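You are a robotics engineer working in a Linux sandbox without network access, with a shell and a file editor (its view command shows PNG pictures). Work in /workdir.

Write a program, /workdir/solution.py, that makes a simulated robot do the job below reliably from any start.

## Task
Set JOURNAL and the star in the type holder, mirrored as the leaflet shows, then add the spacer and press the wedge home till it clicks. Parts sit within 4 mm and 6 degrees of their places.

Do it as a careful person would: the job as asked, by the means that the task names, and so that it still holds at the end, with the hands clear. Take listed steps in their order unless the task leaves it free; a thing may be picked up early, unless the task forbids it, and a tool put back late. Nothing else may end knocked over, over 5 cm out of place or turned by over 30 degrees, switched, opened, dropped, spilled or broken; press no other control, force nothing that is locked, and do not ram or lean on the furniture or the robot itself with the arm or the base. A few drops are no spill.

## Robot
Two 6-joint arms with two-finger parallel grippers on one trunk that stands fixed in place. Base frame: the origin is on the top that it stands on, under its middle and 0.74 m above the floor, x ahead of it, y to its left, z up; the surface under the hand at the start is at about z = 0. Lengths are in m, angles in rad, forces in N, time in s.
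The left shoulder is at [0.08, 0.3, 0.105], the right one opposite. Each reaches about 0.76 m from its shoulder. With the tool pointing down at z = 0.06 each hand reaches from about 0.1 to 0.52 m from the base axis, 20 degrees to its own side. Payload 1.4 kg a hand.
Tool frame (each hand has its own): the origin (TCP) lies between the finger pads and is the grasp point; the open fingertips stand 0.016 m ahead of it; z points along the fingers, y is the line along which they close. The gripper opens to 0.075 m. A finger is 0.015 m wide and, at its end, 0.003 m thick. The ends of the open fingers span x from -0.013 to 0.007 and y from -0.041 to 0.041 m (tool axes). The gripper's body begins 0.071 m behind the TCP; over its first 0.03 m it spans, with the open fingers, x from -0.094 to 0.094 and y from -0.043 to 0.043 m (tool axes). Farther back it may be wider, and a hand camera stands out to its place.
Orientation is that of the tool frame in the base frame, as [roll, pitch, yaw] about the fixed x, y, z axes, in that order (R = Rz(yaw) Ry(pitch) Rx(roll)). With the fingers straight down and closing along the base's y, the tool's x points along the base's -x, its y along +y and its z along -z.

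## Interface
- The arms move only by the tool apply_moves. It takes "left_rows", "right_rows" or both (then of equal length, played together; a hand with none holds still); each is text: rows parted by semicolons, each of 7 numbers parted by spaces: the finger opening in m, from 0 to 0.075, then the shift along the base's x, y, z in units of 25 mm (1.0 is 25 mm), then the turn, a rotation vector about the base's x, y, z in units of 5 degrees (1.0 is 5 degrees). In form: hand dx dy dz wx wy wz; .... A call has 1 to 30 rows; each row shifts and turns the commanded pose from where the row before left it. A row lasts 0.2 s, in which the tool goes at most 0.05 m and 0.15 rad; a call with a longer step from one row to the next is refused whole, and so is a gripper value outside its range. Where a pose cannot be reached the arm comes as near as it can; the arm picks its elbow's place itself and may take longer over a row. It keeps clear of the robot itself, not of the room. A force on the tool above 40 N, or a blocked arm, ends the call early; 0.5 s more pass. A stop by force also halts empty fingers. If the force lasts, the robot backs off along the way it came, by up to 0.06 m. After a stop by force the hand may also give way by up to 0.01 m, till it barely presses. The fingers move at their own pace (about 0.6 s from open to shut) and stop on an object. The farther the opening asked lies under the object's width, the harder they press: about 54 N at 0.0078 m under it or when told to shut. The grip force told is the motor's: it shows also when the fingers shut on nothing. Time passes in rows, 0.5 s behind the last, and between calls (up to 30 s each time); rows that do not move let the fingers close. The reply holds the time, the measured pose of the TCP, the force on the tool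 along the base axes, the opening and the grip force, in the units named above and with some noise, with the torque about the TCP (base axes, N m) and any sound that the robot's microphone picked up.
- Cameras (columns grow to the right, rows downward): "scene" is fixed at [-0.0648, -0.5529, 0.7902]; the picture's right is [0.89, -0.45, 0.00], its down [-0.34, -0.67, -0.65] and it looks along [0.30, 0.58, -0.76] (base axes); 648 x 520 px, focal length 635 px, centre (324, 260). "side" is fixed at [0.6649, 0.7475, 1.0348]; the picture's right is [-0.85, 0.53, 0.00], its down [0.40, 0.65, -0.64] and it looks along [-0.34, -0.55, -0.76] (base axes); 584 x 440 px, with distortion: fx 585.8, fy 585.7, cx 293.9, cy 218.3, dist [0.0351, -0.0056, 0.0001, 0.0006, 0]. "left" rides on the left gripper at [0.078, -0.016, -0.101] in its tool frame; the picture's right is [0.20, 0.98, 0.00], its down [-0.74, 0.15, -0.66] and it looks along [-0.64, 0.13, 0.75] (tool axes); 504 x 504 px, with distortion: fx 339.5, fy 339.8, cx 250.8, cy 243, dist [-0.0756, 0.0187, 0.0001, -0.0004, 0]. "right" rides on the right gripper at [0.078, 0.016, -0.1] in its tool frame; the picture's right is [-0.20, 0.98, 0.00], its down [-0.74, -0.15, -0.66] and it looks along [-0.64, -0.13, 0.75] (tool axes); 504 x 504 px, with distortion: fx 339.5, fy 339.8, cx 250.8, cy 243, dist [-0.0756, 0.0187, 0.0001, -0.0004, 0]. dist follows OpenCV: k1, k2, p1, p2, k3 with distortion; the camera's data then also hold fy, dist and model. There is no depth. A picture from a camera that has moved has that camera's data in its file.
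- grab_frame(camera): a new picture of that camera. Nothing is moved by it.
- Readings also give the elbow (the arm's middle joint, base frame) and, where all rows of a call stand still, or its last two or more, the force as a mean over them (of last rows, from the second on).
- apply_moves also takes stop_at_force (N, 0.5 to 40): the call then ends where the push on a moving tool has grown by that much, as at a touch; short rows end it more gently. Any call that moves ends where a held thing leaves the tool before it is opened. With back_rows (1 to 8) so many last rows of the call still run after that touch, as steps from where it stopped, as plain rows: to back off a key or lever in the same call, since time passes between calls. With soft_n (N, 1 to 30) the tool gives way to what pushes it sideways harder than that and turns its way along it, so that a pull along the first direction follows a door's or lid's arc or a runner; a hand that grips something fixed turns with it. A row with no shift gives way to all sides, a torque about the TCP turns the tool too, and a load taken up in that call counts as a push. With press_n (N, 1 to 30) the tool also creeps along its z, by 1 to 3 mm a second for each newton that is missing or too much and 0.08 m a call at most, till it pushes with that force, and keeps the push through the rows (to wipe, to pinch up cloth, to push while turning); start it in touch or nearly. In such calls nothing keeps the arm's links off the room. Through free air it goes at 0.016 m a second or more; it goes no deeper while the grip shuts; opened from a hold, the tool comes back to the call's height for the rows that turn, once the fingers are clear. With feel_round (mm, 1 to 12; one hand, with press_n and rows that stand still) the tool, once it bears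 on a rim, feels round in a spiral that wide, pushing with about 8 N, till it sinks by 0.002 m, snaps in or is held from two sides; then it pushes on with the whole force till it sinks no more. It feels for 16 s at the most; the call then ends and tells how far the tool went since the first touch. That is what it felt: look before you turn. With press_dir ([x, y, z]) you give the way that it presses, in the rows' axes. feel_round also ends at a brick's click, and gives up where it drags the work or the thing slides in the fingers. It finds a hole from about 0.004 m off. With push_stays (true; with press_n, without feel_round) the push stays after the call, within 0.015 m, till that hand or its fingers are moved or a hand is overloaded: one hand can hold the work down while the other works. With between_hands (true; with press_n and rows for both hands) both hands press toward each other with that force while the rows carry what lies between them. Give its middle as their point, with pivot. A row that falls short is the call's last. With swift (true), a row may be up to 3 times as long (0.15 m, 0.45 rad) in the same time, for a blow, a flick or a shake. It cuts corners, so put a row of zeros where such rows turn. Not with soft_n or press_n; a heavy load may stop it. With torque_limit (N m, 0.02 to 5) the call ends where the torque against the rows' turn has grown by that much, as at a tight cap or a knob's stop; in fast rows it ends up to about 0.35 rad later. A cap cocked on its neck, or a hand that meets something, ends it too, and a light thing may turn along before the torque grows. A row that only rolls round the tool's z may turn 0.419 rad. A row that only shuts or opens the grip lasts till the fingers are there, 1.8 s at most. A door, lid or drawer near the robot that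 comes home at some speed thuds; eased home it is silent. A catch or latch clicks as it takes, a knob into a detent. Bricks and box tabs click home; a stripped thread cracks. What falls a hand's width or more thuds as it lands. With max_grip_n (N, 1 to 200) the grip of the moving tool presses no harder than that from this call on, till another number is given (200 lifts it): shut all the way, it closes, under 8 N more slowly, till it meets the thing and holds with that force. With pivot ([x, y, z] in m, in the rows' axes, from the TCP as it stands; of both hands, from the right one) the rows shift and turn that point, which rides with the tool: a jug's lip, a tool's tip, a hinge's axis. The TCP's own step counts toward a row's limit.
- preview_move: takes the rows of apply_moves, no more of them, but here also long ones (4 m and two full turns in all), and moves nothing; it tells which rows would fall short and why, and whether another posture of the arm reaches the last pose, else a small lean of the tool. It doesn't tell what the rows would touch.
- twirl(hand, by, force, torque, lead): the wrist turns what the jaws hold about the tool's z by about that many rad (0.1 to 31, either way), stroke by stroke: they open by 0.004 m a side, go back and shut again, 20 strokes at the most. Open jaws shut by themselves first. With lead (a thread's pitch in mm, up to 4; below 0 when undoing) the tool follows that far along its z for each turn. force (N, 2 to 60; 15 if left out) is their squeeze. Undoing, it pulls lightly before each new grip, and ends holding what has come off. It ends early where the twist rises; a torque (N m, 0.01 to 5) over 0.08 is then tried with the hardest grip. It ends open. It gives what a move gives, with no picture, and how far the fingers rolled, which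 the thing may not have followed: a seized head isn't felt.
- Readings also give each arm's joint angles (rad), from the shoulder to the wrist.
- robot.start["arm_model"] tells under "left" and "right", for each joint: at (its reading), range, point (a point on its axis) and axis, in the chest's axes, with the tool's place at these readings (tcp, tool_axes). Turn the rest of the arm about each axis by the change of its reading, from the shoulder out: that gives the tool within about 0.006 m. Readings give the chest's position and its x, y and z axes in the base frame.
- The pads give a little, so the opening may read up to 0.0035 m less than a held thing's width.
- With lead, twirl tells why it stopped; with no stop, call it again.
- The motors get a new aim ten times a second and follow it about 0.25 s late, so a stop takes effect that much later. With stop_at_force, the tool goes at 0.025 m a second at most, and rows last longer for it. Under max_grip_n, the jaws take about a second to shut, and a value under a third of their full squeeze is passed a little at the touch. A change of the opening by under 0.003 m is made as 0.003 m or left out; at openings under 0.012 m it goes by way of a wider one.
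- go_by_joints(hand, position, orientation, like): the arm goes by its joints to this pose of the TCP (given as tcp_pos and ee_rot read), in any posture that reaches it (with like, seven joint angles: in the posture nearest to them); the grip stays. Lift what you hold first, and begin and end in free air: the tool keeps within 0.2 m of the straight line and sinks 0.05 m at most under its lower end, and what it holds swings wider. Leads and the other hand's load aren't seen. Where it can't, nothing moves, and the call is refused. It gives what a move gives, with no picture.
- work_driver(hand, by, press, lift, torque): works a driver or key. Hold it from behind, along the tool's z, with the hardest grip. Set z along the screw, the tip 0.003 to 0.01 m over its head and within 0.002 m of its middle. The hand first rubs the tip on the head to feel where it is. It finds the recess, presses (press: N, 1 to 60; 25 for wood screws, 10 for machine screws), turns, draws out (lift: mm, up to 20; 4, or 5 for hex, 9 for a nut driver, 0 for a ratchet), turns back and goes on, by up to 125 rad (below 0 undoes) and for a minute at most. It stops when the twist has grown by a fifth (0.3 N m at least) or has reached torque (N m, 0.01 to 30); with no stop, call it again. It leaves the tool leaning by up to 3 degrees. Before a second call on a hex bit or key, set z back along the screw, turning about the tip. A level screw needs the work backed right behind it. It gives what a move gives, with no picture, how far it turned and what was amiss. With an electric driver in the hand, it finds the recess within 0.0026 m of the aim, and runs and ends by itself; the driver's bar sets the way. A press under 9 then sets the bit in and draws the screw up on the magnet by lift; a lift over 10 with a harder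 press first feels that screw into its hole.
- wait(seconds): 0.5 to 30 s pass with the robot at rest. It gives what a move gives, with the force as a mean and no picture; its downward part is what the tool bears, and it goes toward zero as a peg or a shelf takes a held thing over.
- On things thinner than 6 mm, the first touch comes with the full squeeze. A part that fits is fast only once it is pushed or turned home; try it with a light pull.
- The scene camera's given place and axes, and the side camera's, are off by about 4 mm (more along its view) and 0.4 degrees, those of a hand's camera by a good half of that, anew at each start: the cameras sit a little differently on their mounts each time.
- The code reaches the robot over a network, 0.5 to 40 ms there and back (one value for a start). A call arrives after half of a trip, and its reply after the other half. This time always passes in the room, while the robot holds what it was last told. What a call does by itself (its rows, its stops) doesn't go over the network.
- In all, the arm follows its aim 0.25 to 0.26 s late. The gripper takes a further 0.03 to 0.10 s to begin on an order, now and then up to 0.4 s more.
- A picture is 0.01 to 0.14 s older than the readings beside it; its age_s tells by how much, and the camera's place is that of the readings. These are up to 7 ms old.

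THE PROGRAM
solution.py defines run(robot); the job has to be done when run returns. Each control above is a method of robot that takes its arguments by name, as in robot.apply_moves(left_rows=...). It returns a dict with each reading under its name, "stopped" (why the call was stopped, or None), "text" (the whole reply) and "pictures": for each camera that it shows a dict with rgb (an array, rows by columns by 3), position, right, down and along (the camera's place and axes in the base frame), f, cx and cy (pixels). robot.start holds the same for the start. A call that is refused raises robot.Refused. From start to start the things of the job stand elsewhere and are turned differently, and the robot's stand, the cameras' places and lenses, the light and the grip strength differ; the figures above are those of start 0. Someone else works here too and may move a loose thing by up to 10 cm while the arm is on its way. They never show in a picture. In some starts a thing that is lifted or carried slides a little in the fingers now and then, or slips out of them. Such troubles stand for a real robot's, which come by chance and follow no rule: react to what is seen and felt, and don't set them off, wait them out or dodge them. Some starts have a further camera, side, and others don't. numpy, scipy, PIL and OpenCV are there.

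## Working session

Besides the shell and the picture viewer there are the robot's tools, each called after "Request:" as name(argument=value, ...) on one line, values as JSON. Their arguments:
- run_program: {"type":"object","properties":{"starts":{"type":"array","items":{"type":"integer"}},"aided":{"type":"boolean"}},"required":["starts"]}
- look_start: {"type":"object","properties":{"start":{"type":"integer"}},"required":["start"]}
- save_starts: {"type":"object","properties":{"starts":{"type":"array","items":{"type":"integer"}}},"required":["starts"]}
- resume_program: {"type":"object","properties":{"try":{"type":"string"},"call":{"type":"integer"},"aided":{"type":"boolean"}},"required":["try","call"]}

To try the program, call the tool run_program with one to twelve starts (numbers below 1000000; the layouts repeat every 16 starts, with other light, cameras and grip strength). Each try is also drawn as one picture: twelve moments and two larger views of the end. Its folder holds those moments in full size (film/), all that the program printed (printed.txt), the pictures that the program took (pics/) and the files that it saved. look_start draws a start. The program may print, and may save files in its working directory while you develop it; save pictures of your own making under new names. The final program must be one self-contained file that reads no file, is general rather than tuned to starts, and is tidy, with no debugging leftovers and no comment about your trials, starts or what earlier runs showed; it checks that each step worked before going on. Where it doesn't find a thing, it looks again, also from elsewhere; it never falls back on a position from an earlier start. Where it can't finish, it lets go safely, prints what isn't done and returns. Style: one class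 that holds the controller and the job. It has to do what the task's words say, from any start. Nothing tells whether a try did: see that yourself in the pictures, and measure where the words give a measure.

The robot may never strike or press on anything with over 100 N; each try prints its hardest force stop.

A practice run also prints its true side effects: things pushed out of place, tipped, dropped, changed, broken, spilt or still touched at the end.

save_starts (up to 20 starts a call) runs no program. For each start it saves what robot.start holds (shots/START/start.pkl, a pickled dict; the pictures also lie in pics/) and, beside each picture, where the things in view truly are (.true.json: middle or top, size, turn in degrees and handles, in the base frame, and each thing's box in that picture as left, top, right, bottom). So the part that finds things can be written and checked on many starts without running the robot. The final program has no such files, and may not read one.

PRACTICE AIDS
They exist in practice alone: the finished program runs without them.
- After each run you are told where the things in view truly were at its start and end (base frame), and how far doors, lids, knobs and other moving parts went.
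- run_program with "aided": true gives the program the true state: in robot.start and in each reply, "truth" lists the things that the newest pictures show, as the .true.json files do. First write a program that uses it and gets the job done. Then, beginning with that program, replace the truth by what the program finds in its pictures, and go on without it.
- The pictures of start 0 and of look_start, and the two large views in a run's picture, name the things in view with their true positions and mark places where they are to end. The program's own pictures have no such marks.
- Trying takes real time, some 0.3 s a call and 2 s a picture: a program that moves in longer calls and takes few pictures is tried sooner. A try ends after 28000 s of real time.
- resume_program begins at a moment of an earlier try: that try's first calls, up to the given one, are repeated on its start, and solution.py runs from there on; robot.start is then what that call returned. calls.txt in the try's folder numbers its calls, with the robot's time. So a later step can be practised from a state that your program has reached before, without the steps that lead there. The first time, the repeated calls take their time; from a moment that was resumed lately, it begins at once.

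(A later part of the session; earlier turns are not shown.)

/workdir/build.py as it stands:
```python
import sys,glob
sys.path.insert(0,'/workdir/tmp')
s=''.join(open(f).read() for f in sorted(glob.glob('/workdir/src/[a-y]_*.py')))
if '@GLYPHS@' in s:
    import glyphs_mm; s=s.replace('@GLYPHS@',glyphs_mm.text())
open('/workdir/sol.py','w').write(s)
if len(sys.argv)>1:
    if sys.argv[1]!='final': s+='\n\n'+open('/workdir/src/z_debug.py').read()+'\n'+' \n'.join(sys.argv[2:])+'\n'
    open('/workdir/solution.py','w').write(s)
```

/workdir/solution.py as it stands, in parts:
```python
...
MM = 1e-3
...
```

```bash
            doubt = 2 * jacobian @ self.covariance @ jacobian.T + np.diag(spread(0.3, 0.3, 0.3, 0.1, 0.1, 0.1) ** 2)
            fit = fit_edges(view, finger_model(self.reply[f"{hand}_grip_width"]), guess, doubt, tries=16)
            if fit is not None and fit.score > 0.5:
                self.fuse(view, hand, fit)

    def look_at(self, point, distance, hands=HANDS):
        """Takes a picture of the point from a nearby pose, if it can from one that it hasn't used for it."""
        heading, lean, stretch = (grid.ravel() for grid in np.meshgrid(
            np.arange(0, 360, 15) * DEG, np.arange(-45, 41, 12) * DEG, [1, 1.2, 1.5, 1.9]))
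        used = np.array([eye for aim, eye in self.viewpoints if length(aim - point) < 0.04]).reshape(-1, 3)
        choices = []
        for hand in hands:
            arm, rotations = self.arms[hand], pointing(heading, lean)
            eyes = point - rotations @ (arm.mount[:3, :3] @ [0, -0.29, 0.96]) * (distance * stretch)[:, None]
            joints = self.reach(hand, pose(rotations, eyes - rotations @ arm.mount[:3, 3]), 0.08)
            usable = np.flatnonzero(~np.isnan(joints[:, 0]))
            if len(usable):
                usable = usable[self.clearance(hand, joints[usable], WIDE_OPEN, floor=30 * MM) > 20 * MM]
            costs = (0.5 * length(joints - arm.aim) + 3 * lean ** 2 + 5 * (stretch - 1)
                     + 3 * np.exp(-(cdist(eyes, used) / 0.09) ** 2).sum(1))
            choices += [(costs[i], hand, joints[i], eyes[i]) for i in usable]
        if not choices:
            return None
        _, hand, joints, eye = min(choices, key=lambda choice: choice[0])
        self.viewpoints.append((point, eye))
        self.travel(hand, joints, WIDE_OPEN)
        return self.snap(hand)

    def overviews(self):
        """Pictures of the fixed cameras with the arms drawn in and swung two ways."""
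        views = []
        for swing in (10 * DEG, 70 * DEG):
            for hand in HANDS:
                self.follow(hand, self.folded(hand, swing), WIDE_OPEN)
            views += [self.snap(camera) for camera in self.robot.start["pictures"] if camera not in HANDS]
        return views

    def strays(self, view):
        """Blobs on the open table that no known thing explains."""
        boxes = self.leaflet_boxes() + self.holder_boxes()
        solids = [faces_of(carry(frame, corners(half + 4 * MM))) for frame, half in boxes]
        solids += [faces_of(carry(self.locate(name), corners(self.models[name].half + 4 * MM))) for name in self.on(*SIZES, *HANDS, "table", "holder")]
        return [blob for blob in find_blobs(view) if blob.on_mat and not any(
            hidden(blob.spot[None] - (blob.spot - view.camera[:3, 3]) * -0.1, view.camera[:3, 3], faces)[0] for faces in solids)]

    def identify(self, view, blob):
        """Tells which loose part the blob is and how it lies, and takes it into the filter."""
        names = [name for name in SIZES if COLOURS[name] == blob.colour and name not in self.on("holder", *HANDS)]
        if not names:
            return None
        matches = read_face(view, blob.spot, names) if blob.colour == "brass" else match_outline(
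            view, blob, names[0], self.models[names[0]])
        fits = []
        for likeness, name, place in matches[:10]:
            if likeness > max(0.78, matches[0][0] - 0.07):
                guess = inverse(view.camera) @ place
                fit = self.fit(view, name, guess, sight_spread(guess, MM, 0.03, 2 * DEG, 3 * DEG, view.camera[2, :3]))
                if fit is not None and fit.score > 0.55:
                    fits.append((fit.score + 0.5 * likeness, name, place, fit))
        if not fits:
            return None
        _, name, place, fit = max(fits, key=lambda entry: entry[0])
        self.put_on_table(name, place, 15)
        self.fuse(view, name, fit)
        view.camera = self.camera(view.hand, self.state)
        return name

    def take_in(self, view):
        """Identifies the strays in a hand's picture, and notes for a closer look those that it can't."""
        for blob in self.strays(view):
            if not (blob.whole and blob.distance < 0.33 and self.identify(view, blob)):
                self.hints.append(blob.spot * [1, 1, 0])

    def find_holder(self, views):
        guess, score = coarse_search(views, HOLDER_MARKS)
        self.put("holder", "table", guess, spread(8, 8, 0.05, 0.02, 0.02, 2))
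        for hand in sorted(HANDS, key=lambda hand: -length(self.arms[hand].base - guess[:3, 3])):
            for _ in range(2):
                view = self.look_at(carry(self.locate("holder"), [0, 0.02, FLOOR]), 0.25, [hand])
                if view is None:
                    break
                guess = inverse(view.camera) @ coarse_search([view], HOLDER_MARKS)[0]
                fit = self.fit(view, "holder", guess, sight_spread(guess, 4 * MM, 0.04, 3 * DEG, 2 * DEG, view.camera[2, :3]))
                if fit is not None and fit.score > 0.5:
                    self.fuse(view, "holder", fit)

    def survey(self):
        for hand, arm in self.arms.items():
            swing = arm.joints[0] * arm.sign * np.sign(arm.base[1])
            self.send(hand, timed(arm, joint_path(arm, arm.aim, self.folded(hand, swing)), 0.04))
            self.rest(hand)
            self.calibrate_camera(hand)
        views = self.overviews()
        for hand, arm in self.arms.items():
            arm.parked = arm.aim
        self.leaflet = coarse_search(views, LEAFLET_MARKS, 0.01)[0]
        self.find_holder(views)
        self.hints = [blob.spot * [1, 1, 0] for view in views for blob in self.strays(view)]
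        self.follow_hints(list(SIZES))

    def follow_hints(self, wanted):
        """Looks at the noted spots, the nearest first, till all the wanted parts are known."""
        looked = []
        while self.hints and any(name not in self.things for name in wanted):
            here = looked[-1] if looked else self.hints[0]
            spot = self.hints.pop(int(length(np.array(self.hints) - here).argmin()))
            known = [self.locate(name)[:3, 3] for name in self.on("table")]
            if any(length((place - spot)[:2]) < 0.022 for place in known) or sum(length(old - spot) < 0.03 for old in looked) > 1:
                continue
            looked.append(spot)
            view = self.look_at(spot + 0.012 * UP, 0.21)
            if view is not None:
                self.take_in(view)

    def search(self, name):
        self.follow_hints([name])
        if name not in self.things:
            self.hints = [blob.spot * [1, 1, 0] for view in self.overviews() for blob in self.strays(view)]
            self.follow_hints([name])
        if name not in self.things:
            raise RuntimeError(f"{name} isn't to be seen")

    # ---- planning

    def holding_costs(self, name, hand, tools, opening, exact=True):
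        """What speaks against holding the part with the tool at these poses and coming down to them."""
        arm, shape, tools = self.arms[hand], tools.shape[:-2], tools.reshape(-1, 4, 4)
        costs = np.full(len(tools), np.inf)
        chosen = np.flatnonzero(tools[:, 2, 2] < -0.5)
        joints = self.reach(hand, np.stack([tools[chosen], shift(z=HOVER) @ tools[chosen]]))
        margin = leeway(arm, joints).min(0)
        chosen, joints, margin = chosen[margin > 0], joints[:, margin > 0], margin[margin > 0]
        if len(chosen):
            outline = hand_balls(opening, np.sign(arm.mount[1, 3]))
            room = (tools[chosen, 2, :3] @ outline[:, :3].T - outline[:, 3]).min(1) + tools[chosen, 2, 3]
            free = room > 2 * MM
            if exact and free.any():
                low, high = (self.clearance(hand, level[free], opening, name) for level in joints)
                room[free] = np.minimum(low, high - 8 * MM)
            lean = np.arccos(-tools[chosen, 2, 2].clip(-1, 1))
            costs[chosen] = np.where(room > 2 * MM, (lean / (30 * DEG)) ** 2 + 8 * (0.22 - margin).clip(0)
                                     + (6 - room / MM).clip(0) ** 2 / 10, np.inf)
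        return costs.reshape(shape)

    def stages(self, name, rotations):
        """Poses on free parts of the table at which the part may be put down to be taken anew."""
        spots = np.array(list(itertools.product(np.arange(0.12, 0.5, 0.03), np.arange(-0.66, 0.67, 0.03), [0.015])))
        room = np.min([box_distance(spots, *box) for box in self.low_boxes(name)]
                      + [box_distance(spots, *box) - 0.06 for box in self.leaflet_boxes()], 0)
        reach = np.array([np.abs(length(spots - arm.base) - 0.33) for arm in self.arms.values()])
        ways = length(spots - self.locate(name)[:3, 3]) + length(spots - self.locate("holder")[:3, 3])
        chosen = []
        for awkward in (reach.max(0), *reach):
            costs = 8 * awkward + ways + 30 * (0.08 - room).clip(0) + np.where(room > 0.04, 0, np.inf)
            for _ in range(3):
                chosen.append(spots[costs.argmin()])
                costs = costs + 10 * (length(spots - chosen[-1]) < 0.07)
        return np.array([pose(turn(2, heading) @ rotation, (*spot[:2], np.abs(rotation[2]) @ self.models[name].half))
                         for rotation in rotations for spot in np.unique(chosen, axis=0)
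                         for heading in np.arange(0, 360, 30) * DEG])

    def plan(self, name):
        """The hand, the grasp and the target of the part's next move: its place, or a stage on the way."""
        grasps, place = grasps_of(self.models[name]), self.locate(name)
        opening = grasps.widths.max() + 16 * MM

        def costs_at(places, exact=True):
            tools = places[:, None] @ grasps.tools
            return np.stack([self.holding_costs(name, hand, tools, opening, exact) for hand in HANDS], 1)

        goals = self.locate("holder") @ shift(z=MM) @ place_of(name) @ twins_of(name)
        across = np.where(np.abs(grasps.tools[:, 1, 1]) > 0.9, 0, np.inf)
        here, there = costs_at(place[None])[0] + grasps.costs, costs_at(goals) + across
        total = here + there
        goal, hand, grasp = np.unravel_index(total.argmin(), total.shape)
        if total.min() < 5.5:
            return HANDS[hand], grasps.tools[grasp], "holder", place_of(name) @ twins_of(name)[goal]
        direct = total.min(), (HANDS[hand], grasps.tools[grasp], "holder", place_of(name) @ twins_of(name)[goal])
        level = squared(place, 2)[:3, :3]
        stages = self.stages(name, [np.eye(3)] + ([] if level[2, 2] > 0.9 else [level]))
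        via, checked, there = costs_at(stages, False), set(), there.min(0) + grasps.costs
        while True:
            to_go = (via + there).min((1, 2))
            onward = (via + to_go[:, None, None]).min(0) + grasps.costs + 3
            total = here + via + np.minimum(to_go, (via + onward).min((1, 2)))[:, None, None] + 1
            stage, hand, grasp = np.unravel_index(total.argmin(), total.shape)
            if total.min() >= direct[0]:
                if np.isinf(direct[0]):
                    raise RuntimeError(f"no grasp brings {name} to the holder")
                return direct[1]
            if stage in checked:
                return HANDS[hand], grasps.tools[grasp], "table", stages[stage]
            checked.add(stage)
            via[stage] = costs_at(stages[stage][None])[0]

    # ---- handling

    def look(self, hand, *names):
        """Refines these things from a new picture; one that isn't where it was is looked for in the picture."""
        view = self.snap(hand)
        found = [self.track(view, name) for name in names]
        view.camera = self.camera(hand, self.state)
        return view, found

    def pick(self, name, hand, grasp):
        width = 2 * np.abs(grasp[:3, 1]) @ self.models[name].half
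        above = self.reach(hand, shift(z=HOVER) @ self.locate(name) @ grasp, 0.02)
        self.travel(hand, above, width + 18 * MM)
        for height, tolerance in ((HOVER, None), (20 * MM, 1.5 * MM), (0, 0.7 * MM)):
            for _ in range(3):
                if tolerance:
                    self.settle(hand, shift(z=height) @ self.locate(name) @ grasp, tolerance)
                view, (found,) = self.look(hand, name)
                if found is False:
                    self.lose(name)
                    self.take_in(view)
                    raise RuntimeError(f"{name} has moved")
                if not tolerance or self.miss(hand, shift(z=height) @ self.locate(name) @ grasp) < 1.5 * tolerance:
                    break
        held = squared(self.relative(name, hand), 1)
        held[1, 3] = 0
        self.set_fingers(hand, max(0, width - 9 * MM))
        self.put(name, hand, held, spread(0.8, 0.3, 0.8, 0.7, 2, 0.7))
        self.check_hold(hand)
        self.rise(hand)
        self.look_in_hand(name, hand)

    def look_in_hand(self, name, hand, *others):
        """Refines the held part, which may have slid, and these other things."""
        self.loosen(name, spread(0.3, 0.05, 0.3, 0.1, 0.7, 0.1))
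        view, (found, *rest) = self.look(hand, name, *others)
        if found is False:
            self.loosen(name, spread(4, 0.5, 4, 1, 12, 1))
            found = self.track(view, name)
        if not found:
            raise RuntimeError(f"{name} isn't seen in the hand")
        return rest

    def let_go(self, name, hand):
        width = 2 * np.abs(self.things[name].anchor[1, :3]) @ self.models[name].half
        self.set_fingers(hand, width + 10 * MM)

    def put_down(self, name, hand, place):
        def tool(height):
            return shift(z=height) @ place @ self.relative(hand, name)

        self.travel(hand, self.reach(hand, tool(HOVER), 0.0))
        self.look_in_hand(name, hand)
        self.settle(hand, tool(10 * MM), MM)
        self.glide(hand, tool(-1.5 * MM), 0.005)
        left = self.locate(name)
        self.let_go(name, hand)
        self.put_on_table(name, left, 3)
        self.rise(hand)

    def insert(self, name, hand, place):
        before = self.on("holder")[-1:]
        aside = -1.5 * MM if name == "wedge" else 4 * MM

        def tool(along, height):
            return self.locate("holder") @ shift(along, 0, height) @ place @ self.relative(hand, name)

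        self.travel(hand, self.reach(hand, tool(-aside, HOVER), 0.0))
        self.look_in_hand(name, hand, "holder", *before)
        self.settle(hand, tool(-aside, 28 * MM), MM)
        self.look_in_hand(name, hand, "holder", *before)
        for _ in range(5):
            self.settle(hand, tool(-aside, 12 * MM), 0.4 * MM)
            self.look_in_hand(name, hand, "holder", *before)
            if self.miss(hand, tool(-aside, 12 * MM)) < 0.7 * MM:
                break
        self.glide(hand, tool(-aside, MM), 0.004)
        self.loosen("holder", spread(0.5, 0.5, 0, 0, 0, 0.3))
        self.look_in_hand(name, hand, "holder", *before)
        if name != "wedge":
            if self.relative(name, "holder")[2, 3] - place[2, 3] > 5 * MM:
                self.rise(hand)
                raise RuntimeError(f"{name} doesn't go into the channel")
            self.glide(hand, tool(0.4 * MM, MM), 0.003)
            self.loosen("holder", spread(0.5, 0.5, 0, 0, 0, 0.3))
            self.look_in_hand(name, hand, "holder", *before)
        left = self.relative(name, "holder")
        self.let_go(name, hand)
        self.loosen("holder", spread(0.5, 0.5, 0, 0, 0, 0.3))
        self.put(name, "holder", pose(place[:3, :3], (left[0, 3], 0, place[2, 3] if name != "wedge" else left[2, 3])),
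                 spread(1.5, 0.3, 0.2 if name != "wedge" else 2, 0.5, 0.5, 1))
        self.rise(hand, 45 * MM)
        self.look(hand, "holder", *before, name)

    def set_part(self, name):
        for _ in range(8):
            try:
                if name not in self.things:
                    self.search(name)
                if self.things[name].parent == "holder":
                    return True
                hand, grasp, parent, place = self.plan(name)
                self.pick(name, hand, grasp)
                (self.insert if parent == "holder" else self.put_down)(name, hand, place)
            except RuntimeError as trouble:
                print(f"{name}: {trouble}")
                if self.on(*HANDS):
                    return False
        return False

    def work(self):
        self.survey()
        for name in SIZES:
            if not self.set_part(name):
                print(f"Not done: {name} isn't set.")
                break


def run(robot):
    Typesetter(robot).work()
E
cat > src/z_debug.py <<'E'
import pickle, time, traceback, os
np.set_printoptions(suppress=True, precision=2, linewidth=200)
_W={15:'J',22:'O',20:'U',19:'R',21:'N',24:'A',16:'L',25:'star'}
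def truth_name(t):
    n=t['name']
    return 'holder' if 'holder' in n else 'leaflet' if 'leaflet' in n else 'spacer' if 'spacer' in n else 'wedge' if 'wedge' in n else _W.get(round(t['size'][0]*1e3),n)
def mmdeg(v): return np.round(np.asarray(v)/spread(1,1,1,1,1,1),1)
class Rec:
    def __init__(s,robot): s.r=robot; s.start=robot.start; s.Refused=robot.Refused; s.log=[]; s.truth={}; s.n=0; s.note(s.start)
    def note(s,r):
        for t in r.get('truth') or []: s.truth[truth_name(t)]=t
    def __getattr__(s,k):
        def f(**a):
            r=getattr(s.r,k)(**a); s.n+=1; s.log.append((k,a,r)); s.note(r)
            if k!='grab_frame':
                ex=[l for l in r['text'].split('\n') if not l.startswith(('left_','right_','chest','time')) and 'allow a turn' not in l]
                if ex or r.get('stopped'): print('   #%d'%s.n,k,r.get('stopped'),ex)
            return r
        return f
class Dbg(Typesetter):
    V=1; DRAW=False
    def say(s,*a): print('#%d t%.0f'%(s.robot.n,s.reply.get('time',0)),*a)
    def fit(s,view,name,guess,cov):
        f=super().fit(view,name,guess,cov); s.last=f
        if f is not None and s.DRAW: s.draw(view,name,f)
        return f
    def draw(s,view,name,f):
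        if not hasattr(view,'canvas'): view.canvas=cv2.resize(np.uint8(255*(view.image/view.image.max())**.7),None,fx=2,fy=2,interpolation=cv2.INTER_CUBIC); view.n=s.robot.n
        for q in f.pixels: cv2.circle(view.canvas,np.int32(((q+.5)*2-.5)*8),7,(0,0,255) if name!='holder' else (255,0,0),-1,cv2.LINE_AA,3)
        os.makedirs('ov',exist_ok=True); cv2.imwrite('ov/%03d.jpg'%view.n,view.canvas[:800,:,::-1])
    def track(s,view,name):
        r=super().track(view,name)
        if not r: s.say('  track',name,r,s.last and (round(s.last.score,2),round(s.last.share,2),s.last.count))
        return r
    def fuse(s,view,name,fit):
        e=s.expect(view.hand,name)[0]; d=difference(fit.pose,e); rng=length(fit.measured[:3,3])/length(e[:3,3])-1
        o=super().fuse(view,name,fit)
        s.stats.append((s.robot.n,name,s.things[name].parent if name in s.things else '',fit.score,o,rng,length(e[:3,3])))
        if s.V>1 or o>30: s.say('  fuse',view.hand[0],name,'sc %.2f n%d odd %.0f'%(fit.score,fit.count,o),mmdeg(d),'range %.1f%%'%(rng*100))
        return o
    def identify(s,view,blob):
        n=super().identify(view,blob)
        if s.V>0: s.say(' identify',blob.colour,blob.spot[:2].round(3).tolist(),'d%.2f'%blob.distance,n,s.vs(n) if n else '')
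        return n
    def vs(s,n):
        t=s.robot.truth.get(n)
        if not t: return ''
        M=s.locate(n) if n!='leaflet' else s.leaflet; M=M@shift(y={'holder':.059,'leaflet':.0965}.get(n,0))
        return 'vs truth %s %.0f'%(((M[:2,3]-t['centre'][:2])*1e3).round(),(np.arctan2(M[1,0],M[0,0])/DEG-t['yaw']+180)%360-180)
    def survey(s):
        super().survey(); s.say('survey done; missing',[n for n in SIZES if n not in s.things],'|',s.vs('holder'),'|',s.vs('leaflet'))
    def plan(s,name):
        t0=time.time(); h,g,par,pl=super().plan(name); T=s.locate(name)@g; U=s.locate(par)@pl@g
        ln=lambda T:np.arcsin(-T[2,0])/DEG
        s.say('plan',name,h,par,'lean %.0f -> %.0f'%(ln(T),ln(U)),'tip',(carry(g,FINGERTIP)*1e3).round(1),'camside %.1f'%(inverse(s.locate('holder'))@U)[0,0],(pl[:2,3].round(2) if par=='table' else ''),'%.1fs'%(time.time()-t0))
        return h,g,par,pl
    def look_in_hand(s,name,hand,*o):
        r=super().look_in_hand(name,hand,*o)
        if s.V>0 and o:
            R=s.relative(name,'holder'); d=min((difference(R,place_of(name)@t) for t in twins_of(name)),key=lambda d:length(d[3:]))
            s.say('  held',name,mmdeg(d),'F',s.reply[hand+'_force'])
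        elif s.V>0: s.say('  in hand',name,mmdeg(s.state[s.slots[name]]),'w',s.reply[hand+'_grip_width'],s.reply[hand+'_finger_force'])
        return r
    def settle(s,hand,tool,tol,tries=3):
        n=s.robot.n; super().settle(hand,tool,tol,tries)
        if s.V>1: s.say('  settle',s.robot.n-n,'miss %.2f'%(s.miss(hand,tool)*1e3))
    def insert(s,name,hand,place):
        super().insert(name,hand,place); s.say('SET',name,mmdeg(difference(s.relative(name,'holder'),place)),s.vs(name))
def report(tr):
    if 'holder' not in tr: return
    t=tr['holder']; H=pose(turn(2,t['yaw']*DEG),np.array(t['centre'])*[1,1,0])@shift(y=-.059)
    print('TRUTH',' | '.join('%s %s y%.0f t%d'%(n,((carry(inverse(H),tr[n]['centre'])-place_of(n)[:3,3])*1e3).round().astype(int).tolist(),(tr[n]['yaw']-t['yaw']+180)%360-180,tr[n]['tilt']) for n in SIZES if n in tr))
def run(robot):
    rec=Rec(robot); t0=time.time(); Dbg.stats=[]; d=Dbg(rec)
    try: d.work()
    except Exception: traceback.print_exc(); print(traceback.format_exc())
    if getattr(robot,'replay',False): return d
    rec.grab_frame(camera='scene'); report(rec.truth); print('calls',rec.n,'real %.0f'%(time.time()-t0))
    for k,a,r in rec.log:
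        for p in (r.get('pictures') or {}).values(): p['rgb']=cv2.imencode('.png',p['rgb'])[1]
    pickle.dump((dict(rec.start),[(k,a,dict(r)) for k,a,r in rec.log],Dbg.stats),open('log.pkl','wb'))
E
python3 - <<'E'
s=open('/workdir/src/a_head.py').read()
s=s.replace("    result.pose, result.count, result.share = place, len(own), seen.sum() / shown.sum()\n","    result.pose, result.count, result.share = place, len(own), seen.sum() / shown.sum()\n    result.pixels = project(view.picture, carry(place, own))\n")
open('/workdir/src/a_head.py','w').write(s)
E
cat > replay.py <<'E'
import sys,pickle,glob,subprocess,cv2,numpy as np
class Replay:
    replay=True
    class Refused(Exception): pass
    def __init__(s,run):
        s.start,s.log,s.stats=pickle.load(open(glob.glob(f'/workdir/runs/{run}*/log.pkl')[0],'rb')); s.i=0
    def __getattr__(s,k):
        def f(**a):
            if s.i>=len(s.log) or s.log[s.i][0]!=k: print('replay ends at',s.i+1,k); raise SystemExit
            r=s.log[s.i][2]; s.i+=1
            for p in (r.get('pictures') or {}).values():
                if p['rgb'].ndim<3: p['rgb']=cv2.imdecode(p['rgb'],1)
            return r
        return f
def load():
    G={}; exec(compile(open('/workdir/sol.py').read()+'\n\n'+open('/workdir/src/z_debug.py').read(),'/workdir/tmp/_s.py','exec'),G); open('/workdir/tmp/_s.py','w').write(open('/workdir/sol.py').read()+'\n\n'+open('/workdir/src/z_debug.py').read()); return G
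if __name__=='__main__':
    G=load()
    for l in sys.argv[2:]: exec(l,G)
    G['run'](Replay(sys.argv[1]))
E
python3 build.py dbg "Dbg.V=2" "Dbg.DRAW=True" && cat > tmp/r.py <<'E'
import sys; sys.path.insert(0,'/workdir')
from replay import *
globals().update(load())
class R: start=pickle.load(open('shots/0/start.pkl','rb')); Refused=Exception
d=Dbg(Rec(R)); 
for h in HANDS:
    a=d.arms[h]; q=d.folded(h,1.2); print(q/DEG,leeway(a,q),d.clearance(h,np.array([a.joints,q]),.075)); print(len(timed(a,joint_path(a,a.aim,q),.04)))
    a.parked=q
T={truth_name(t):t for t in __import__('json').load(open('shots/0/pics/000_scene.true.json'))['things']}
P=lambda t:pose(turn(2,t['yaw']*DEG),t['centre'])
d.put('holder','table',P(T['holder'])@shift(0,-.059,-.012),spread(1,1,1,1,1,1)); d.leaflet=P(T['leaflet'])@shift(0,-.0965,-.133)
for n in SIZES: d.put_on_table(n,P(T[n])@pose(turn(1,-np.pi/2 if n=='wedge' else 0)),1)
for n in SIZES:
    d.plan(n); d.put(n,'holder',place_of(n),spread(1,1,1,1,1,1))
E
python3 tmp/r.py
```

```text
[-68.75 -19.28 111.88  72.41  90.     0.01] 0.27218171852101625 [0.09 0.05]
13
[-68.75 -19.27 111.87  72.39  90.     0.  ] 0.2723604799287922 [0.08 0.05]
13
#0 t0 plan J right holder lean -0 -> -0 tip [4. 0. 1.] camside 1.0  0.2s
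#0 t0 plan O right holder lean -0 -> -0 tip [4. 0. 1.] camside 1.0  0.4s
#0 t0 plan U right holder lean 15 -> 15 tip [0.6 0.  2.4] camside 1.0  0.3s
#0 t0 plan R right holder lean -0 -> -0 tip [4. 0. 1.] camside 1.0  0.3s
#0 t0 plan N left holder lean -0 -> -0 tip [4. 0. 1.] camside -1.0  0.4s
#0 t0 plan A left table lean -0 -> -0 tip [ 0. -4. -1.] camside 1.0 [0.33 0.48] 1.1s
#0 t0 plan L left holder lean -0 -> -0 tip [0. 0. 1.] camside -1.0  0.3s
#0 t0 plan star left holder lean -0 -> -0 tip [-4.  0.  1.] camside -1.0  0.3s
#0 t0 plan spacer left holder lean 15 -> 15 tip [-0.6  0.   2.4] camside -1.0  0.8s
#0 t0 plan wedge right table lean 0 -> 0 tip [-1. -4.  0.] camside 0.9 [ 0.33 -0.06] 4.2s
```

```bash
cd /workdir && python3 - <<'E'
s=open('src/d_class.py').read()
s=s.replace('''        opening = grasps.widths.max() + 16 * MM

        def costs_at(places, exact=True):''','''
        def costs_at(places, exact=True, opening=grasps.widths.max() + 16 * MM):''').replace("costs_at(goals) + across","costs_at(goals, opening=23 * MM) + across")
open('src/d_class.py','w').write(s)
E
python3 build.py dbg "Dbg.V=2" "Dbg.DRAW=True" "SIZES_ALL=dict(SIZES)" "def _w(s):" "    s.survey()" "    for n in 'JO': s.set_part(n)" "Dbg.work=_w"
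```

```text
(no output)
```

Request:
run_program(starts=[0], aided=true)

```text
start 0: the program ran to its end; ended at 219 s after 156 calls; force stops 0; side effects: none; picture: runs/009_start0/film.png
truly, at the start (base frame, m): type holder middle [0.257, 0.054, 0.012], turned -92.0 degrees; brass letter middle [0.274, -0.348, 0.012], turned 154.0 degrees; brass letter middle [0.395, -0.204, 0.012], turned -131.0 degrees; brass letter middle [0.097, 0.151, 0.012], turned -86.0 degrees; brass letter middle [0.27, -0.106, 0.012], turned -58.0 degrees; brass letter middle [0.231, 0.29, 0.012], turned -155.0 degrees; brass letter middle [0.414, 0.325, 0.012], turned 175.0 degrees; brass letter middle [0.396, 0.077, 0.012], turned -102.0 degrees; brass star middle [0.207, 0.226, 0.012], turned 34.0 degrees; silver spacer middle [0.121, -0.18, 0.01], turned -124.0 degrees; red wedge middle [0.291, -0.281, 0.008], turned -13.0 degrees; leaflet middle [0.604, 0.085, 0.133], turned -84.0 degrees
truly, at the end (base frame, m): type holder middle [0.257, 0.054, 0.012], turned -92.0 degrees; brass letter middle [0.195, -0.03, 0.026], turned -92.0 degrees; brass letter middle [0.196, -0.011, 0.026], turned -92.0 degrees; brass letter middle [0.097, 0.151, 0.012], turned -86.0 degrees; brass letter middle [0.27, -0.106, 0.012], turned -58.0 degrees; brass letter middle [0.231, 0.29, 0.012], turned -155.0 degrees; brass letter middle [0.414, 0.325, 0.012], turned 175.0 degrees; brass letter middle [0.396, 0.077, 0.012], turned -102.0 degrees; brass star middle [0.207, 0.226, 0.012], turned 34.0 degrees; silver spacer middle [0.121, -0.18, 0.01], turned -124.0 degrees; red wedge middle [0.291, -0.281, 0.008], turned -13.0 degrees; leaflet middle [0.604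, 0.085, 0.133], turned -84.0 degrees
 -0. ] range -2.5%
#133 t199   held O [-3.7  0.4 10.8  0.  -0.3  0.1] F [-0.3, -0.6, -1.6]
#136 t202   settle 3 miss 0.53
#137 t202   fuse r O sc 0.76 n182 odd 0 [ 0.  -0.  -0.1  0.4 -0.   0. ] range -0.2%
#137 t202   fuse r holder sc 0.74 n380 odd 3 [ 0.4 -0.1  0.3  0.2 -0.1 -0.1] range 0.3%
#137 t202   fuse r J sc 0.69 n199 odd 4 [ 0.2  0.6 -1.1 -0.2  0.3 -0. ] range -2.0%
#137 t202   held O [-2.6  0.8 12.5  0.2 -0.  -0. ] F [0.4, 0.6, -1.6]
#140 t206   settle 3 miss 0.42
#141 t206   fuse r O sc 0.77 n187 odd 0 [ 0.  -0.  -0.3  0.4 -0.2  0. ] range -0.4%
#141 t206   fuse r holder sc 0.74 n375 odd 1 [-0.2 -0.2  0.1  0.2 -0.   0. ] range 0.1%
#141 t206   fuse r J sc 0.71 n199 odd 2 [ 0.1  0.4 -1.  -0.1  0.1 -0. ] range -1.7%
#141 t206   held O [-2.8 -0.1 12.2 -0.1 -0.2 -0. ] F [0.3, 1.1, -0.9]
#144 t209   settle 3 miss 0.78
#145 t209   fuse r O sc 0.75 n188 odd 0 [ 0.   0.  -0.4  0.2 -0.   0.1] range -0.4%
#145 t209   fuse r holder sc 0.75 n379 odd 2 [ 0.3  0.1  0.4  0.2 -0.1 -0. ] range 0.3%
#145 t209   fuse r J sc 0.76 n182 odd 6 [ 0.2  0.7 -1.2 -0.2  0.3 -0.2] range -2.4%
#145 t209   held O [-1.9  0.2 12.6  0.2 -0.1  0. ] F [0.2, -0.1, -0.1]
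#148 t213   settle 3 miss 0.67
#149 t213   fuse r O sc 0.75 n184 odd 0 [ 0.   0.  -0.3  0.2 -0.   0.1] range -0.3%
#149 t213   fuse r holder sc 0.76 n388 odd 2 [-0.3 -0.4  0.1  0.2 -0.2 -0. ] range 0.1%
#149 t213   fuse r J sc 0.71 n199 odd 3 [ 0.   0.3 -1.1 -0.1  0.1 -0.1] range -2.0%
#149 t213   held O [-3.7  0.4 13.2  0.1  0.   0.1] F [0.1, -0.3, -0.3]
#151 t215   fuse r O sc 0.76 n181 odd 1 [-0.   0.  -0.6  0.4  0.1 -0.1] range -0.8%
#151 t215   fuse r holder sc 0.71 n346 odd 2 [-0.1 -0.3  0.5  0.1 -0.1  0. ] range 0.4%
#151 t215   fuse r J sc 0.70 n171 odd 3 [ 0.   0.4 -0.9 -0.2  0.   0. ] range -1.8%
#151 t215   held O [-2.  -0.4  3.1  0.1 -0.1  0.2] F [0.4, -0.4, 1.2]
#153 t216   fuse r O sc 0.77 n182 odd 0 [-0.   0.  -0.5  0.2 -0.  -0. ] range -0.6%
#153 t216   fuse r holder sc 0.73 n346 odd 2 [-0.2 -0.5 -0.   0.2 -0.1  0.1] range 0.1%
#153 t216   fuse r J sc 0.75 n153 odd 3 [ 0.   0.1 -0.9 -0.3  0.2 -0. ] range -1.8%
#153 t216   held O [-0.7 -0.4  3.6  0.1 -0.   0.2] F [-1.2, 1.6, 0.4]
#156 t219   fuse r holder sc 0.73 n678 odd 2 [ 0.1  0.9 -0.3 -0.3  0.1 -0.3] range -0.1%
#156 t219   fuse r J sc 0.78 n199 odd 6 [-0.   0.4 -2.1  0.1  0.3 -0.1] range -3.0%
#156 t219   fuse r O sc 0.72 n205 odd 6 [ 0.5  2.1  0.1 -0.5 -0.1  0.3] range -2.6%
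#156 t219 SET O [-2.8  0.1  0.1  0.1 -0.  -0.2] vs truth [-5. -6.] -1
```

```bash
cd /workdir && head -120 runs/009_start0/printed.txt | cut -c1-130; ls runs/009_start0 runs/009_start0/ov | head -70 | tr '\n' ' '
```

```text
#3 t3   fuse l left sc 0.96 n152 odd 2 [-1.3  0.9 -2.5  0.   0.1  0.1] range -2.0%
#5 t4   fuse l left sc 0.94 n152 odd 0 [ 0.   0.1 -0.2  0.   0.   0. ] range -0.2%
#8 t8   fuse r right sc 0.96 n152 odd 2 [-0.4  0.8 -0.3  0.   0.1  0.3] range -0.3%
#10 t9   fuse r right sc 0.94 n152 odd 0 [ 0.   0.  -0.1  0.   0.   0.1] range -0.1%
#20 t24   fuse r holder sc 0.80 n651 odd 5 [13.2 -8.5 -2.2  0.8 -0.8  5.2] range 0.9%
#22 t28   fuse r holder sc 0.81 n810 odd 4 [-0.3  1.2  2.1 -1.  -0.   0.2] range 0.7%
#26 t42   fuse l holder sc 0.75 n623 odd 4 [ -0.4 -11.   -5.1   0.1   0.9  -3.2] range -0.3%
#28 t46   fuse l holder sc 0.67 n821 odd 9 [ 0.6  1.5  0.9 -0.6 -0.6 -1.4] range 0.1%
#32 t57   fuse r J sc 0.78 n183 odd 6 [  0.1   1.7 -10.2  -0.7  -2.6   2.3] range -5.0%
#32 t57  identify brass [0.274, -0.355] d0.21 J vs truth [-5. -5.] -2
#34 t58   fuse r wedge sc 0.85 n213 odd 1 [ 0.2  0.6 -2.7 -0.5 -0.7 -0.3] range -1.3%
#34 t58  identify red [0.282, -0.285] d0.20 wedge vs truth [-5. -5.] -57
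#36 t60   fuse r O sc 0.78 n233 odd 1 [-0.2  0.9 -2.4 -0.2 -1.1  1. ] range -1.3%
#36 t60  identify brass [0.388, -0.209] d0.20 O vs truth [-6. -4.] -2
#42 t66   fuse r L sc 0.79 n204 odd 1 [-0.   0.8 -2.4 -0.6 -1.8  2.1] range -1.3%
#42 t66  identify brass [0.388, 0.068] d0.20 L vs truth [-7. -7.] -3
#44 t69   fuse r R sc 0.79 n212 odd 4 [ 0.   1.7 -5.4 -0.1 -0.4  0. ] range -2.8%
#44 t69  identify brass [0.266, -0.112] d0.21 R vs truth [-4. -5.] -2
#46 t71   fuse r spacer sc 0.77 n109 odd 2 [-0.3  0.9 -1.9 -0.5 -0.5 -1.2] range -1.2%
#46 t71  identify grey [0.119, -0.184] d0.21 spacer vs truth [-3. -4.] -3
#64 t105   fuse l U sc 0.73 n211 odd 8 [ 0.   2.4 -8.  -0.3  0.4 -1.3] range -4.2%
#64 t105  identify brass [0.098, 0.149] d0.20 U vs truth [-2. -0.] -2
#72 t127   fuse r N sc 0.81 n242 odd 1 [ 0.1 -0.1  0.3 -0.1  0.5  1.2] range 0.1%
#72 t127  identify brass [0.221, 0.27] d0.17 N vs truth [-9. -9.] 179
#74 t129   fuse r star sc 0.80 n244 odd 3 [-0.1  1.  -4.8  0.2  2.8  0. ] range -2.5%
#74 t129  identify brass [0.203, 0.215] d0.20 star vs truth [-5. -7.] -1
#77 t138   fuse l A sc 0.73 n247 odd 2 [ 0.5  1.  -2.8 -1.1  0.8  0.2] range -1.5%
#77 t138  identify brass [0.416, 0.319] d0.21 A vs truth [ 3. -7.] -1
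#77 t138 survey done; missing [] | vs truth [-2. -6.] -1 | vs truth [2. 5.] -0
#77 t138 plan J right holder lean -0 -> 0 tip [4. 0. 1.] camside 1.0  0.3s
#80 t144   fuse r J sc 0.76 n199 odd 3 [ 0.5  1.1 -1.5 -0.2 -1.1  0.1] range -1.4%
#81 t146   settle 1 miss 0.76
#82 t146   fuse r J sc 0.76 n199 odd 3 [ 0.2  0.2 -1.4 -0.2 -0.8 -0.4] range -1.1%
#85 t149   settle 3 miss 0.80
#86 t149   fuse r J sc 0.70 n199 odd 2 [ 0.  -0.  -0.3 -0.1 -0.7 -0.4] range -0.3%
#89 t152   fuse r J sc 0.76 n159 odd 1 [ 0.1  0.1 -0.4 -0.1 -0.4 -0.4] range -0.4%
#89 t152   in hand J [-0.   0.1 -0.1  0.3  0.  -0. ] w 0.0245 46.6
#91 t157   fuse r J sc 0.76 n159 odd 0 [ 0.1  0.  -0.3  0.  -0.1 -0.1] range -0.3%
#91 t157   fuse r holder sc 0.75 n468 odd 3 [ 0.2  0.8 -0.3  0.2  0.  -0.4] range -0.1%
#91 t157   held J [-1.6  0.2 50.8 -0.2  0.6 -0.5] F [-0.3, -0.3, -1.5]
#94 t161   settle 3 miss 0.34
#95 t161   fuse r J sc 0.78 n159 odd 0 [ 0.   0.  -0.3 -0.  -0.  -0.1] range -0.4%
#95 t161   fuse r holder sc 0.75 n367 odd 2 [-0.3  0.2 -0.1  0.2 -0.2 -0. ] range 0.0%
#95 t161   held J [-3.4 -0.  28.2  0.1  0.1  0.3] F [0.1, -0.2, -1.1]
#98 t164   settle 3 miss 0.52
#99 t164   fuse r J sc 0.78 n159 odd 0 [ 0.   0.1 -0.4 -0.1 -0.1 -0.1] range -0.4%
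#99 t164   fuse r holder sc 0.73 n305 odd 3 [-0.6 -0.4 -0.1  0.4 -0.1  0.1] range 0.1%
#99 t164   held J [-3.6  0.3 12.1  0.1  0.1  0.1] F [-0.1, -0.6, -1.3]
#101 t166   fuse r J sc 0.78 n159 odd 0 [-0.   0.  -0.3  0.1 -0.1 -0.1] range -0.3%
#101 t166   fuse r holder sc 0.70 n268 odd 1 [-0.1 -0.   0.4  0.2 -0.   0.1] range 0.3%
#101 t166   held J [-2.8 -0.   2.5 -0.   0.1  0.1] F [-0.3, 0.1, 1.5]
#103 t167   fuse r J sc 0.76 n143 odd 0 [-0.  -0.  -0.5  0.4 -0.1 -0.1] range -0.6%
#103 t167   fuse r holder sc 0.70 n271 odd 2 [-0.6 -0.3 -0.3  0.2 -0.   0. ] range -0.1%
#103 t167   held J [-1.8 -0.1  2.9  0.2  0.2  0.1] F [0.4, 0.3, 0.2]
#106 t170   fuse r holder sc 0.73 n628 odd 3 [ 0.8  0.7 -0.6 -0.3  0.2 -0.4] range -0.2%
#106 t170   fuse r J sc 0.77 n199 odd 4 [ 0.1  1.3 -0.6  0.6 -0.3  0. ] range -1.9%
#106 t170 SET J [-3.   0.1  0.   0.1 -0.1 -0.2] vs truth [-4. -5.] -1
#106 t170 plan O right holder lean 0 -> -0 tip [-4.  0.  1.] camside 1.0  0.7s
#108 t174   fuse r O sc 0.81 n234 odd 1 [-0.8 -0.3 -1.  -0.1 -0.5 -0.2] range -0.6%
#111 t177   settle 3 miss 1.27
#112 t177   fuse r O sc 0.78 n234 odd 1 [ 0.2 -0.3  0.1 -0.3 -0.4 -0.2] range 0.1%
#115 t181   settle 3 miss 0.61
#116 t181   fuse r O sc 0.67 n234 odd 3 [-0.9 -0.6  0.9 -0.1 -0.5  0. ] range 0.8%
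#119 t185   settle 3 miss 0.60
#120 t185   fuse r O sc 0.70 n234 odd 1 [-0.  -0.1  0.4 -0.3 -0.5  0.1] range 0.3%
#123 t188   fuse r O sc 0.80 n207 odd 2 [ 0.4  0.3  1.  -0.4 -0.   0.1] range 0.8%
#123 t188   in hand O [-0.6  0.2  0.   0.  -0.3  0.1] w 0.0248 49.5
#125 t191   fuse r O sc 0.78 n207 odd 0 [ 0.1 -0.1  0.5 -0.1  0.1  0.1] range 0.4%
#125 t191   fuse r holder sc 0.75 n496 odd 2 [ 0.3  0.  -0.6  0.1 -0.2 -0. ] range -0.3%
#125 t191   fuse r J sc 0.72 n199 odd 6 [ 0.2  0.9 -1.3 -0.1 -0.   0.1] range -2.6%
#125 t191   held O [-0.9  1.8 50.7 -0.3  0.1 -0.1] F [0.4, 1.1, -1.8]
#128 t195   settle 3 miss 0.94
#129 t195   fuse r O sc 0.77 n207 odd 0 [ 0.1 -0.   0.1 -0.   0.1  0.2] range 0.1%
#129 t195   fuse r holder sc 0.75 n433 odd 1 [-0.3  0.2  0.1 -0.1 -0.2 -0.1] range 0.0%
#129 t195   fuse r J sc 0.73 n199 odd 5 [ 0.2  0.8 -1.6 -0.2  0.1 -0. ] range -2.5%
#129 t195   held O [-3.7 -0.1 26.9  0.1 -0.1  0.1] F [0.2, 1.0, -0.2]
#132 t199   settle 3 miss 0.82
#133 t199   fuse r O sc 0.75 n187 odd 1 [-0.  -0.1 -0.2  0.7 -0.2 -0. ] range -0.3%
#133 t199   fuse r holder sc 0.74 n370 odd 5 [-0.3 -1.3 -0.3  0.4 -0.3  0. ] range -0.0%
#133 t199   fuse r J sc 0.73 n199 odd 4 [ 0.2  0.6 -1.7 -0.2  0.1 -0. ] range -2.5%
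#133 t199   held O [-3.7  0.4 10.8  0.  -0.3  0.1] F [-0.3, -0.6, -1.6]
#136 t202   settle 3 miss 0.53
#137 t202   fuse r O sc 0.76 n182 odd 0 [ 0.  -0.  -0.1  0.4 -0.   0. ] range -0.2%
#137 t202   fuse r holder sc 0.74 n380 odd 3 [ 0.4 -0.1  0.3  0.2 -0.1 -0.1] range 0.3%
#137 t202   fuse r J sc 0.69 n199 odd 4 [ 0.2  0.6 -1.1 -0.2  0.3 -0. ] range -2.0%
#137 t202   held O [-2.6  0.8 12.5  0.2 -0.  -0. ] F [0.4, 0.6, -1.6]
#140 t206   settle 3 miss 0.42
#141 t206   fuse r O sc 0.77 n187 odd 0 [ 0.  -0.  -0.3  0.4 -0.2  0. ] range -0.4%
#141 t206   fuse r holder sc 0.74 n375 odd 1 [-0.2 -0.2  0.1  0.2 -0.   0. ] range 0.1%
#141 t206   fuse r J sc 0.71 n199 odd 2 [ 0.1  0.4 -1.  -0.1  0.1 -0. ] range -1.7%
#141 t206   held O [-2.8 -0.1 12.2 -0.1 -0.2 -0. ] F [0.3, 1.1, -0.9]
#144 t209   settle 3 miss 0.78
#145 t209   fuse r O sc 0.75 n188 odd 0 [ 0.   0.  -0.4  0.2 -0.   0.1] range -0.4%
#145 t209   fuse r holder sc 0.75 n379 odd 2 [ 0.3  0.1  0.4  0.2 -0.1 -0. ] range 0.3%
#145 t209   fuse r J sc 0.76 n182 odd 6 [ 0.2  0.7 -1.2 -0.2  0.3 -0.2] range -2.4%
#145 t209   held O [-1.9  0.2 12.6  0.2 -0.1  0. ] F [0.2, -0.1, -0.1]
#148 t213   settle 3 miss 0.67
#149 t213   fuse r O sc 0.75 n184 odd 0 [ 0.   0.  -0.3  0.2 -0.   0.1] range -0.3%
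#149 t213   fuse r holder sc 0.76 n388 odd 2 [-0.3 -0.4  0.1  0.2 -0.2 -0. ] range 0.1%
#149 t213   fuse r J sc 0.71 n199 odd 3 [ 0.   0.3 -1.1 -0.1  0.1 -0.1] range -2.0%
#149 t213   held O [-3.7  0.4 13.2  0.1  0.   0.1] F [0.1, -0.3, -0.3]
#151 t215   fuse r O sc 0.76 n181 odd 1 [-0.   0.  -0.6  0.4  0.1 -0.1] range -0.8%
#151 t215   fuse r holder sc 0.71 n346 odd 2 [-0.1 -0.3  0.5  0.1 -0.1  0. ] range 0.4%
#151 t215   fuse r J sc 0.70 n171 odd 3 [ 0.   0.4 -0.9 -0.2  0.   0. ] range -1.8%
#151 t215   held O [-2.  -0.4  3.1  0.1 -0.1  0.2] F [0.4, -0.4, 1.2]
#153 t216   fuse r O sc 0.77 n182 odd 0 [-0.   0.  -0.5  0.2 -0.  -0. ] range -0.6%
#153 t216   fuse r holder sc 0.73 n346 odd 2 [-0.2 -0.5 -0.   0.2 -0.1  0.1] range 0.1%
#153 t216   fuse r J sc 0.75 n153 odd 3 [ 0.   0.1 -0.9 -0.3  0.2 -0. ] range -1.8%
#153 t216   held O [-0.7 -0.4  3.6  0.1 -0.   0.2] F [-1.2, 1.6, 0.4]
#156 t219   fuse r holder sc 0.73 n678 odd 2 [ 0.1  0.9 -0.3 -0.3  0.1 -0.3] range -0.1%
#156 t219   fuse r J sc 0.78 n199 odd 6 [-0.   0.4 -2.1  0.1  0.3 -0.1] range -3.0%
#156 t219   fuse r O sc 0.72 n205 odd 6 [ 0.5  2.1  0.1 -0.5 -0.1  0.3] range -2.6%
#156 t219 SET O [-2.8  0.1  0.1  0.1 -0.  -0.2] vs truth [-5. -6.] -1
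runs/009_start0: calls.txt film film.png ov pics printed.txt solution.py  runs/009_start0/ov: 020.jpg 022.jpg 026.jpg 028.jpg 032.jpg 034.jpg 036.jpg 042.jpg 044.jpg 046.jpg 064.jpg 072.jpg 074.jpg 077.jpg 080.jpg 082.jpg 086.jpg 089.jpg 091.jpg 095.jpg 099.jpg 101.jpg 103.jpg 106.jpg 108.jpg 112.jpg 116.jpg 120.jpg 123.jpg 125.jpg 129.jpg 133.jpg 137.jpg 141.jpg 145.jpg 149.jpg 151.jpg 153.jpg 156.jpg 
```

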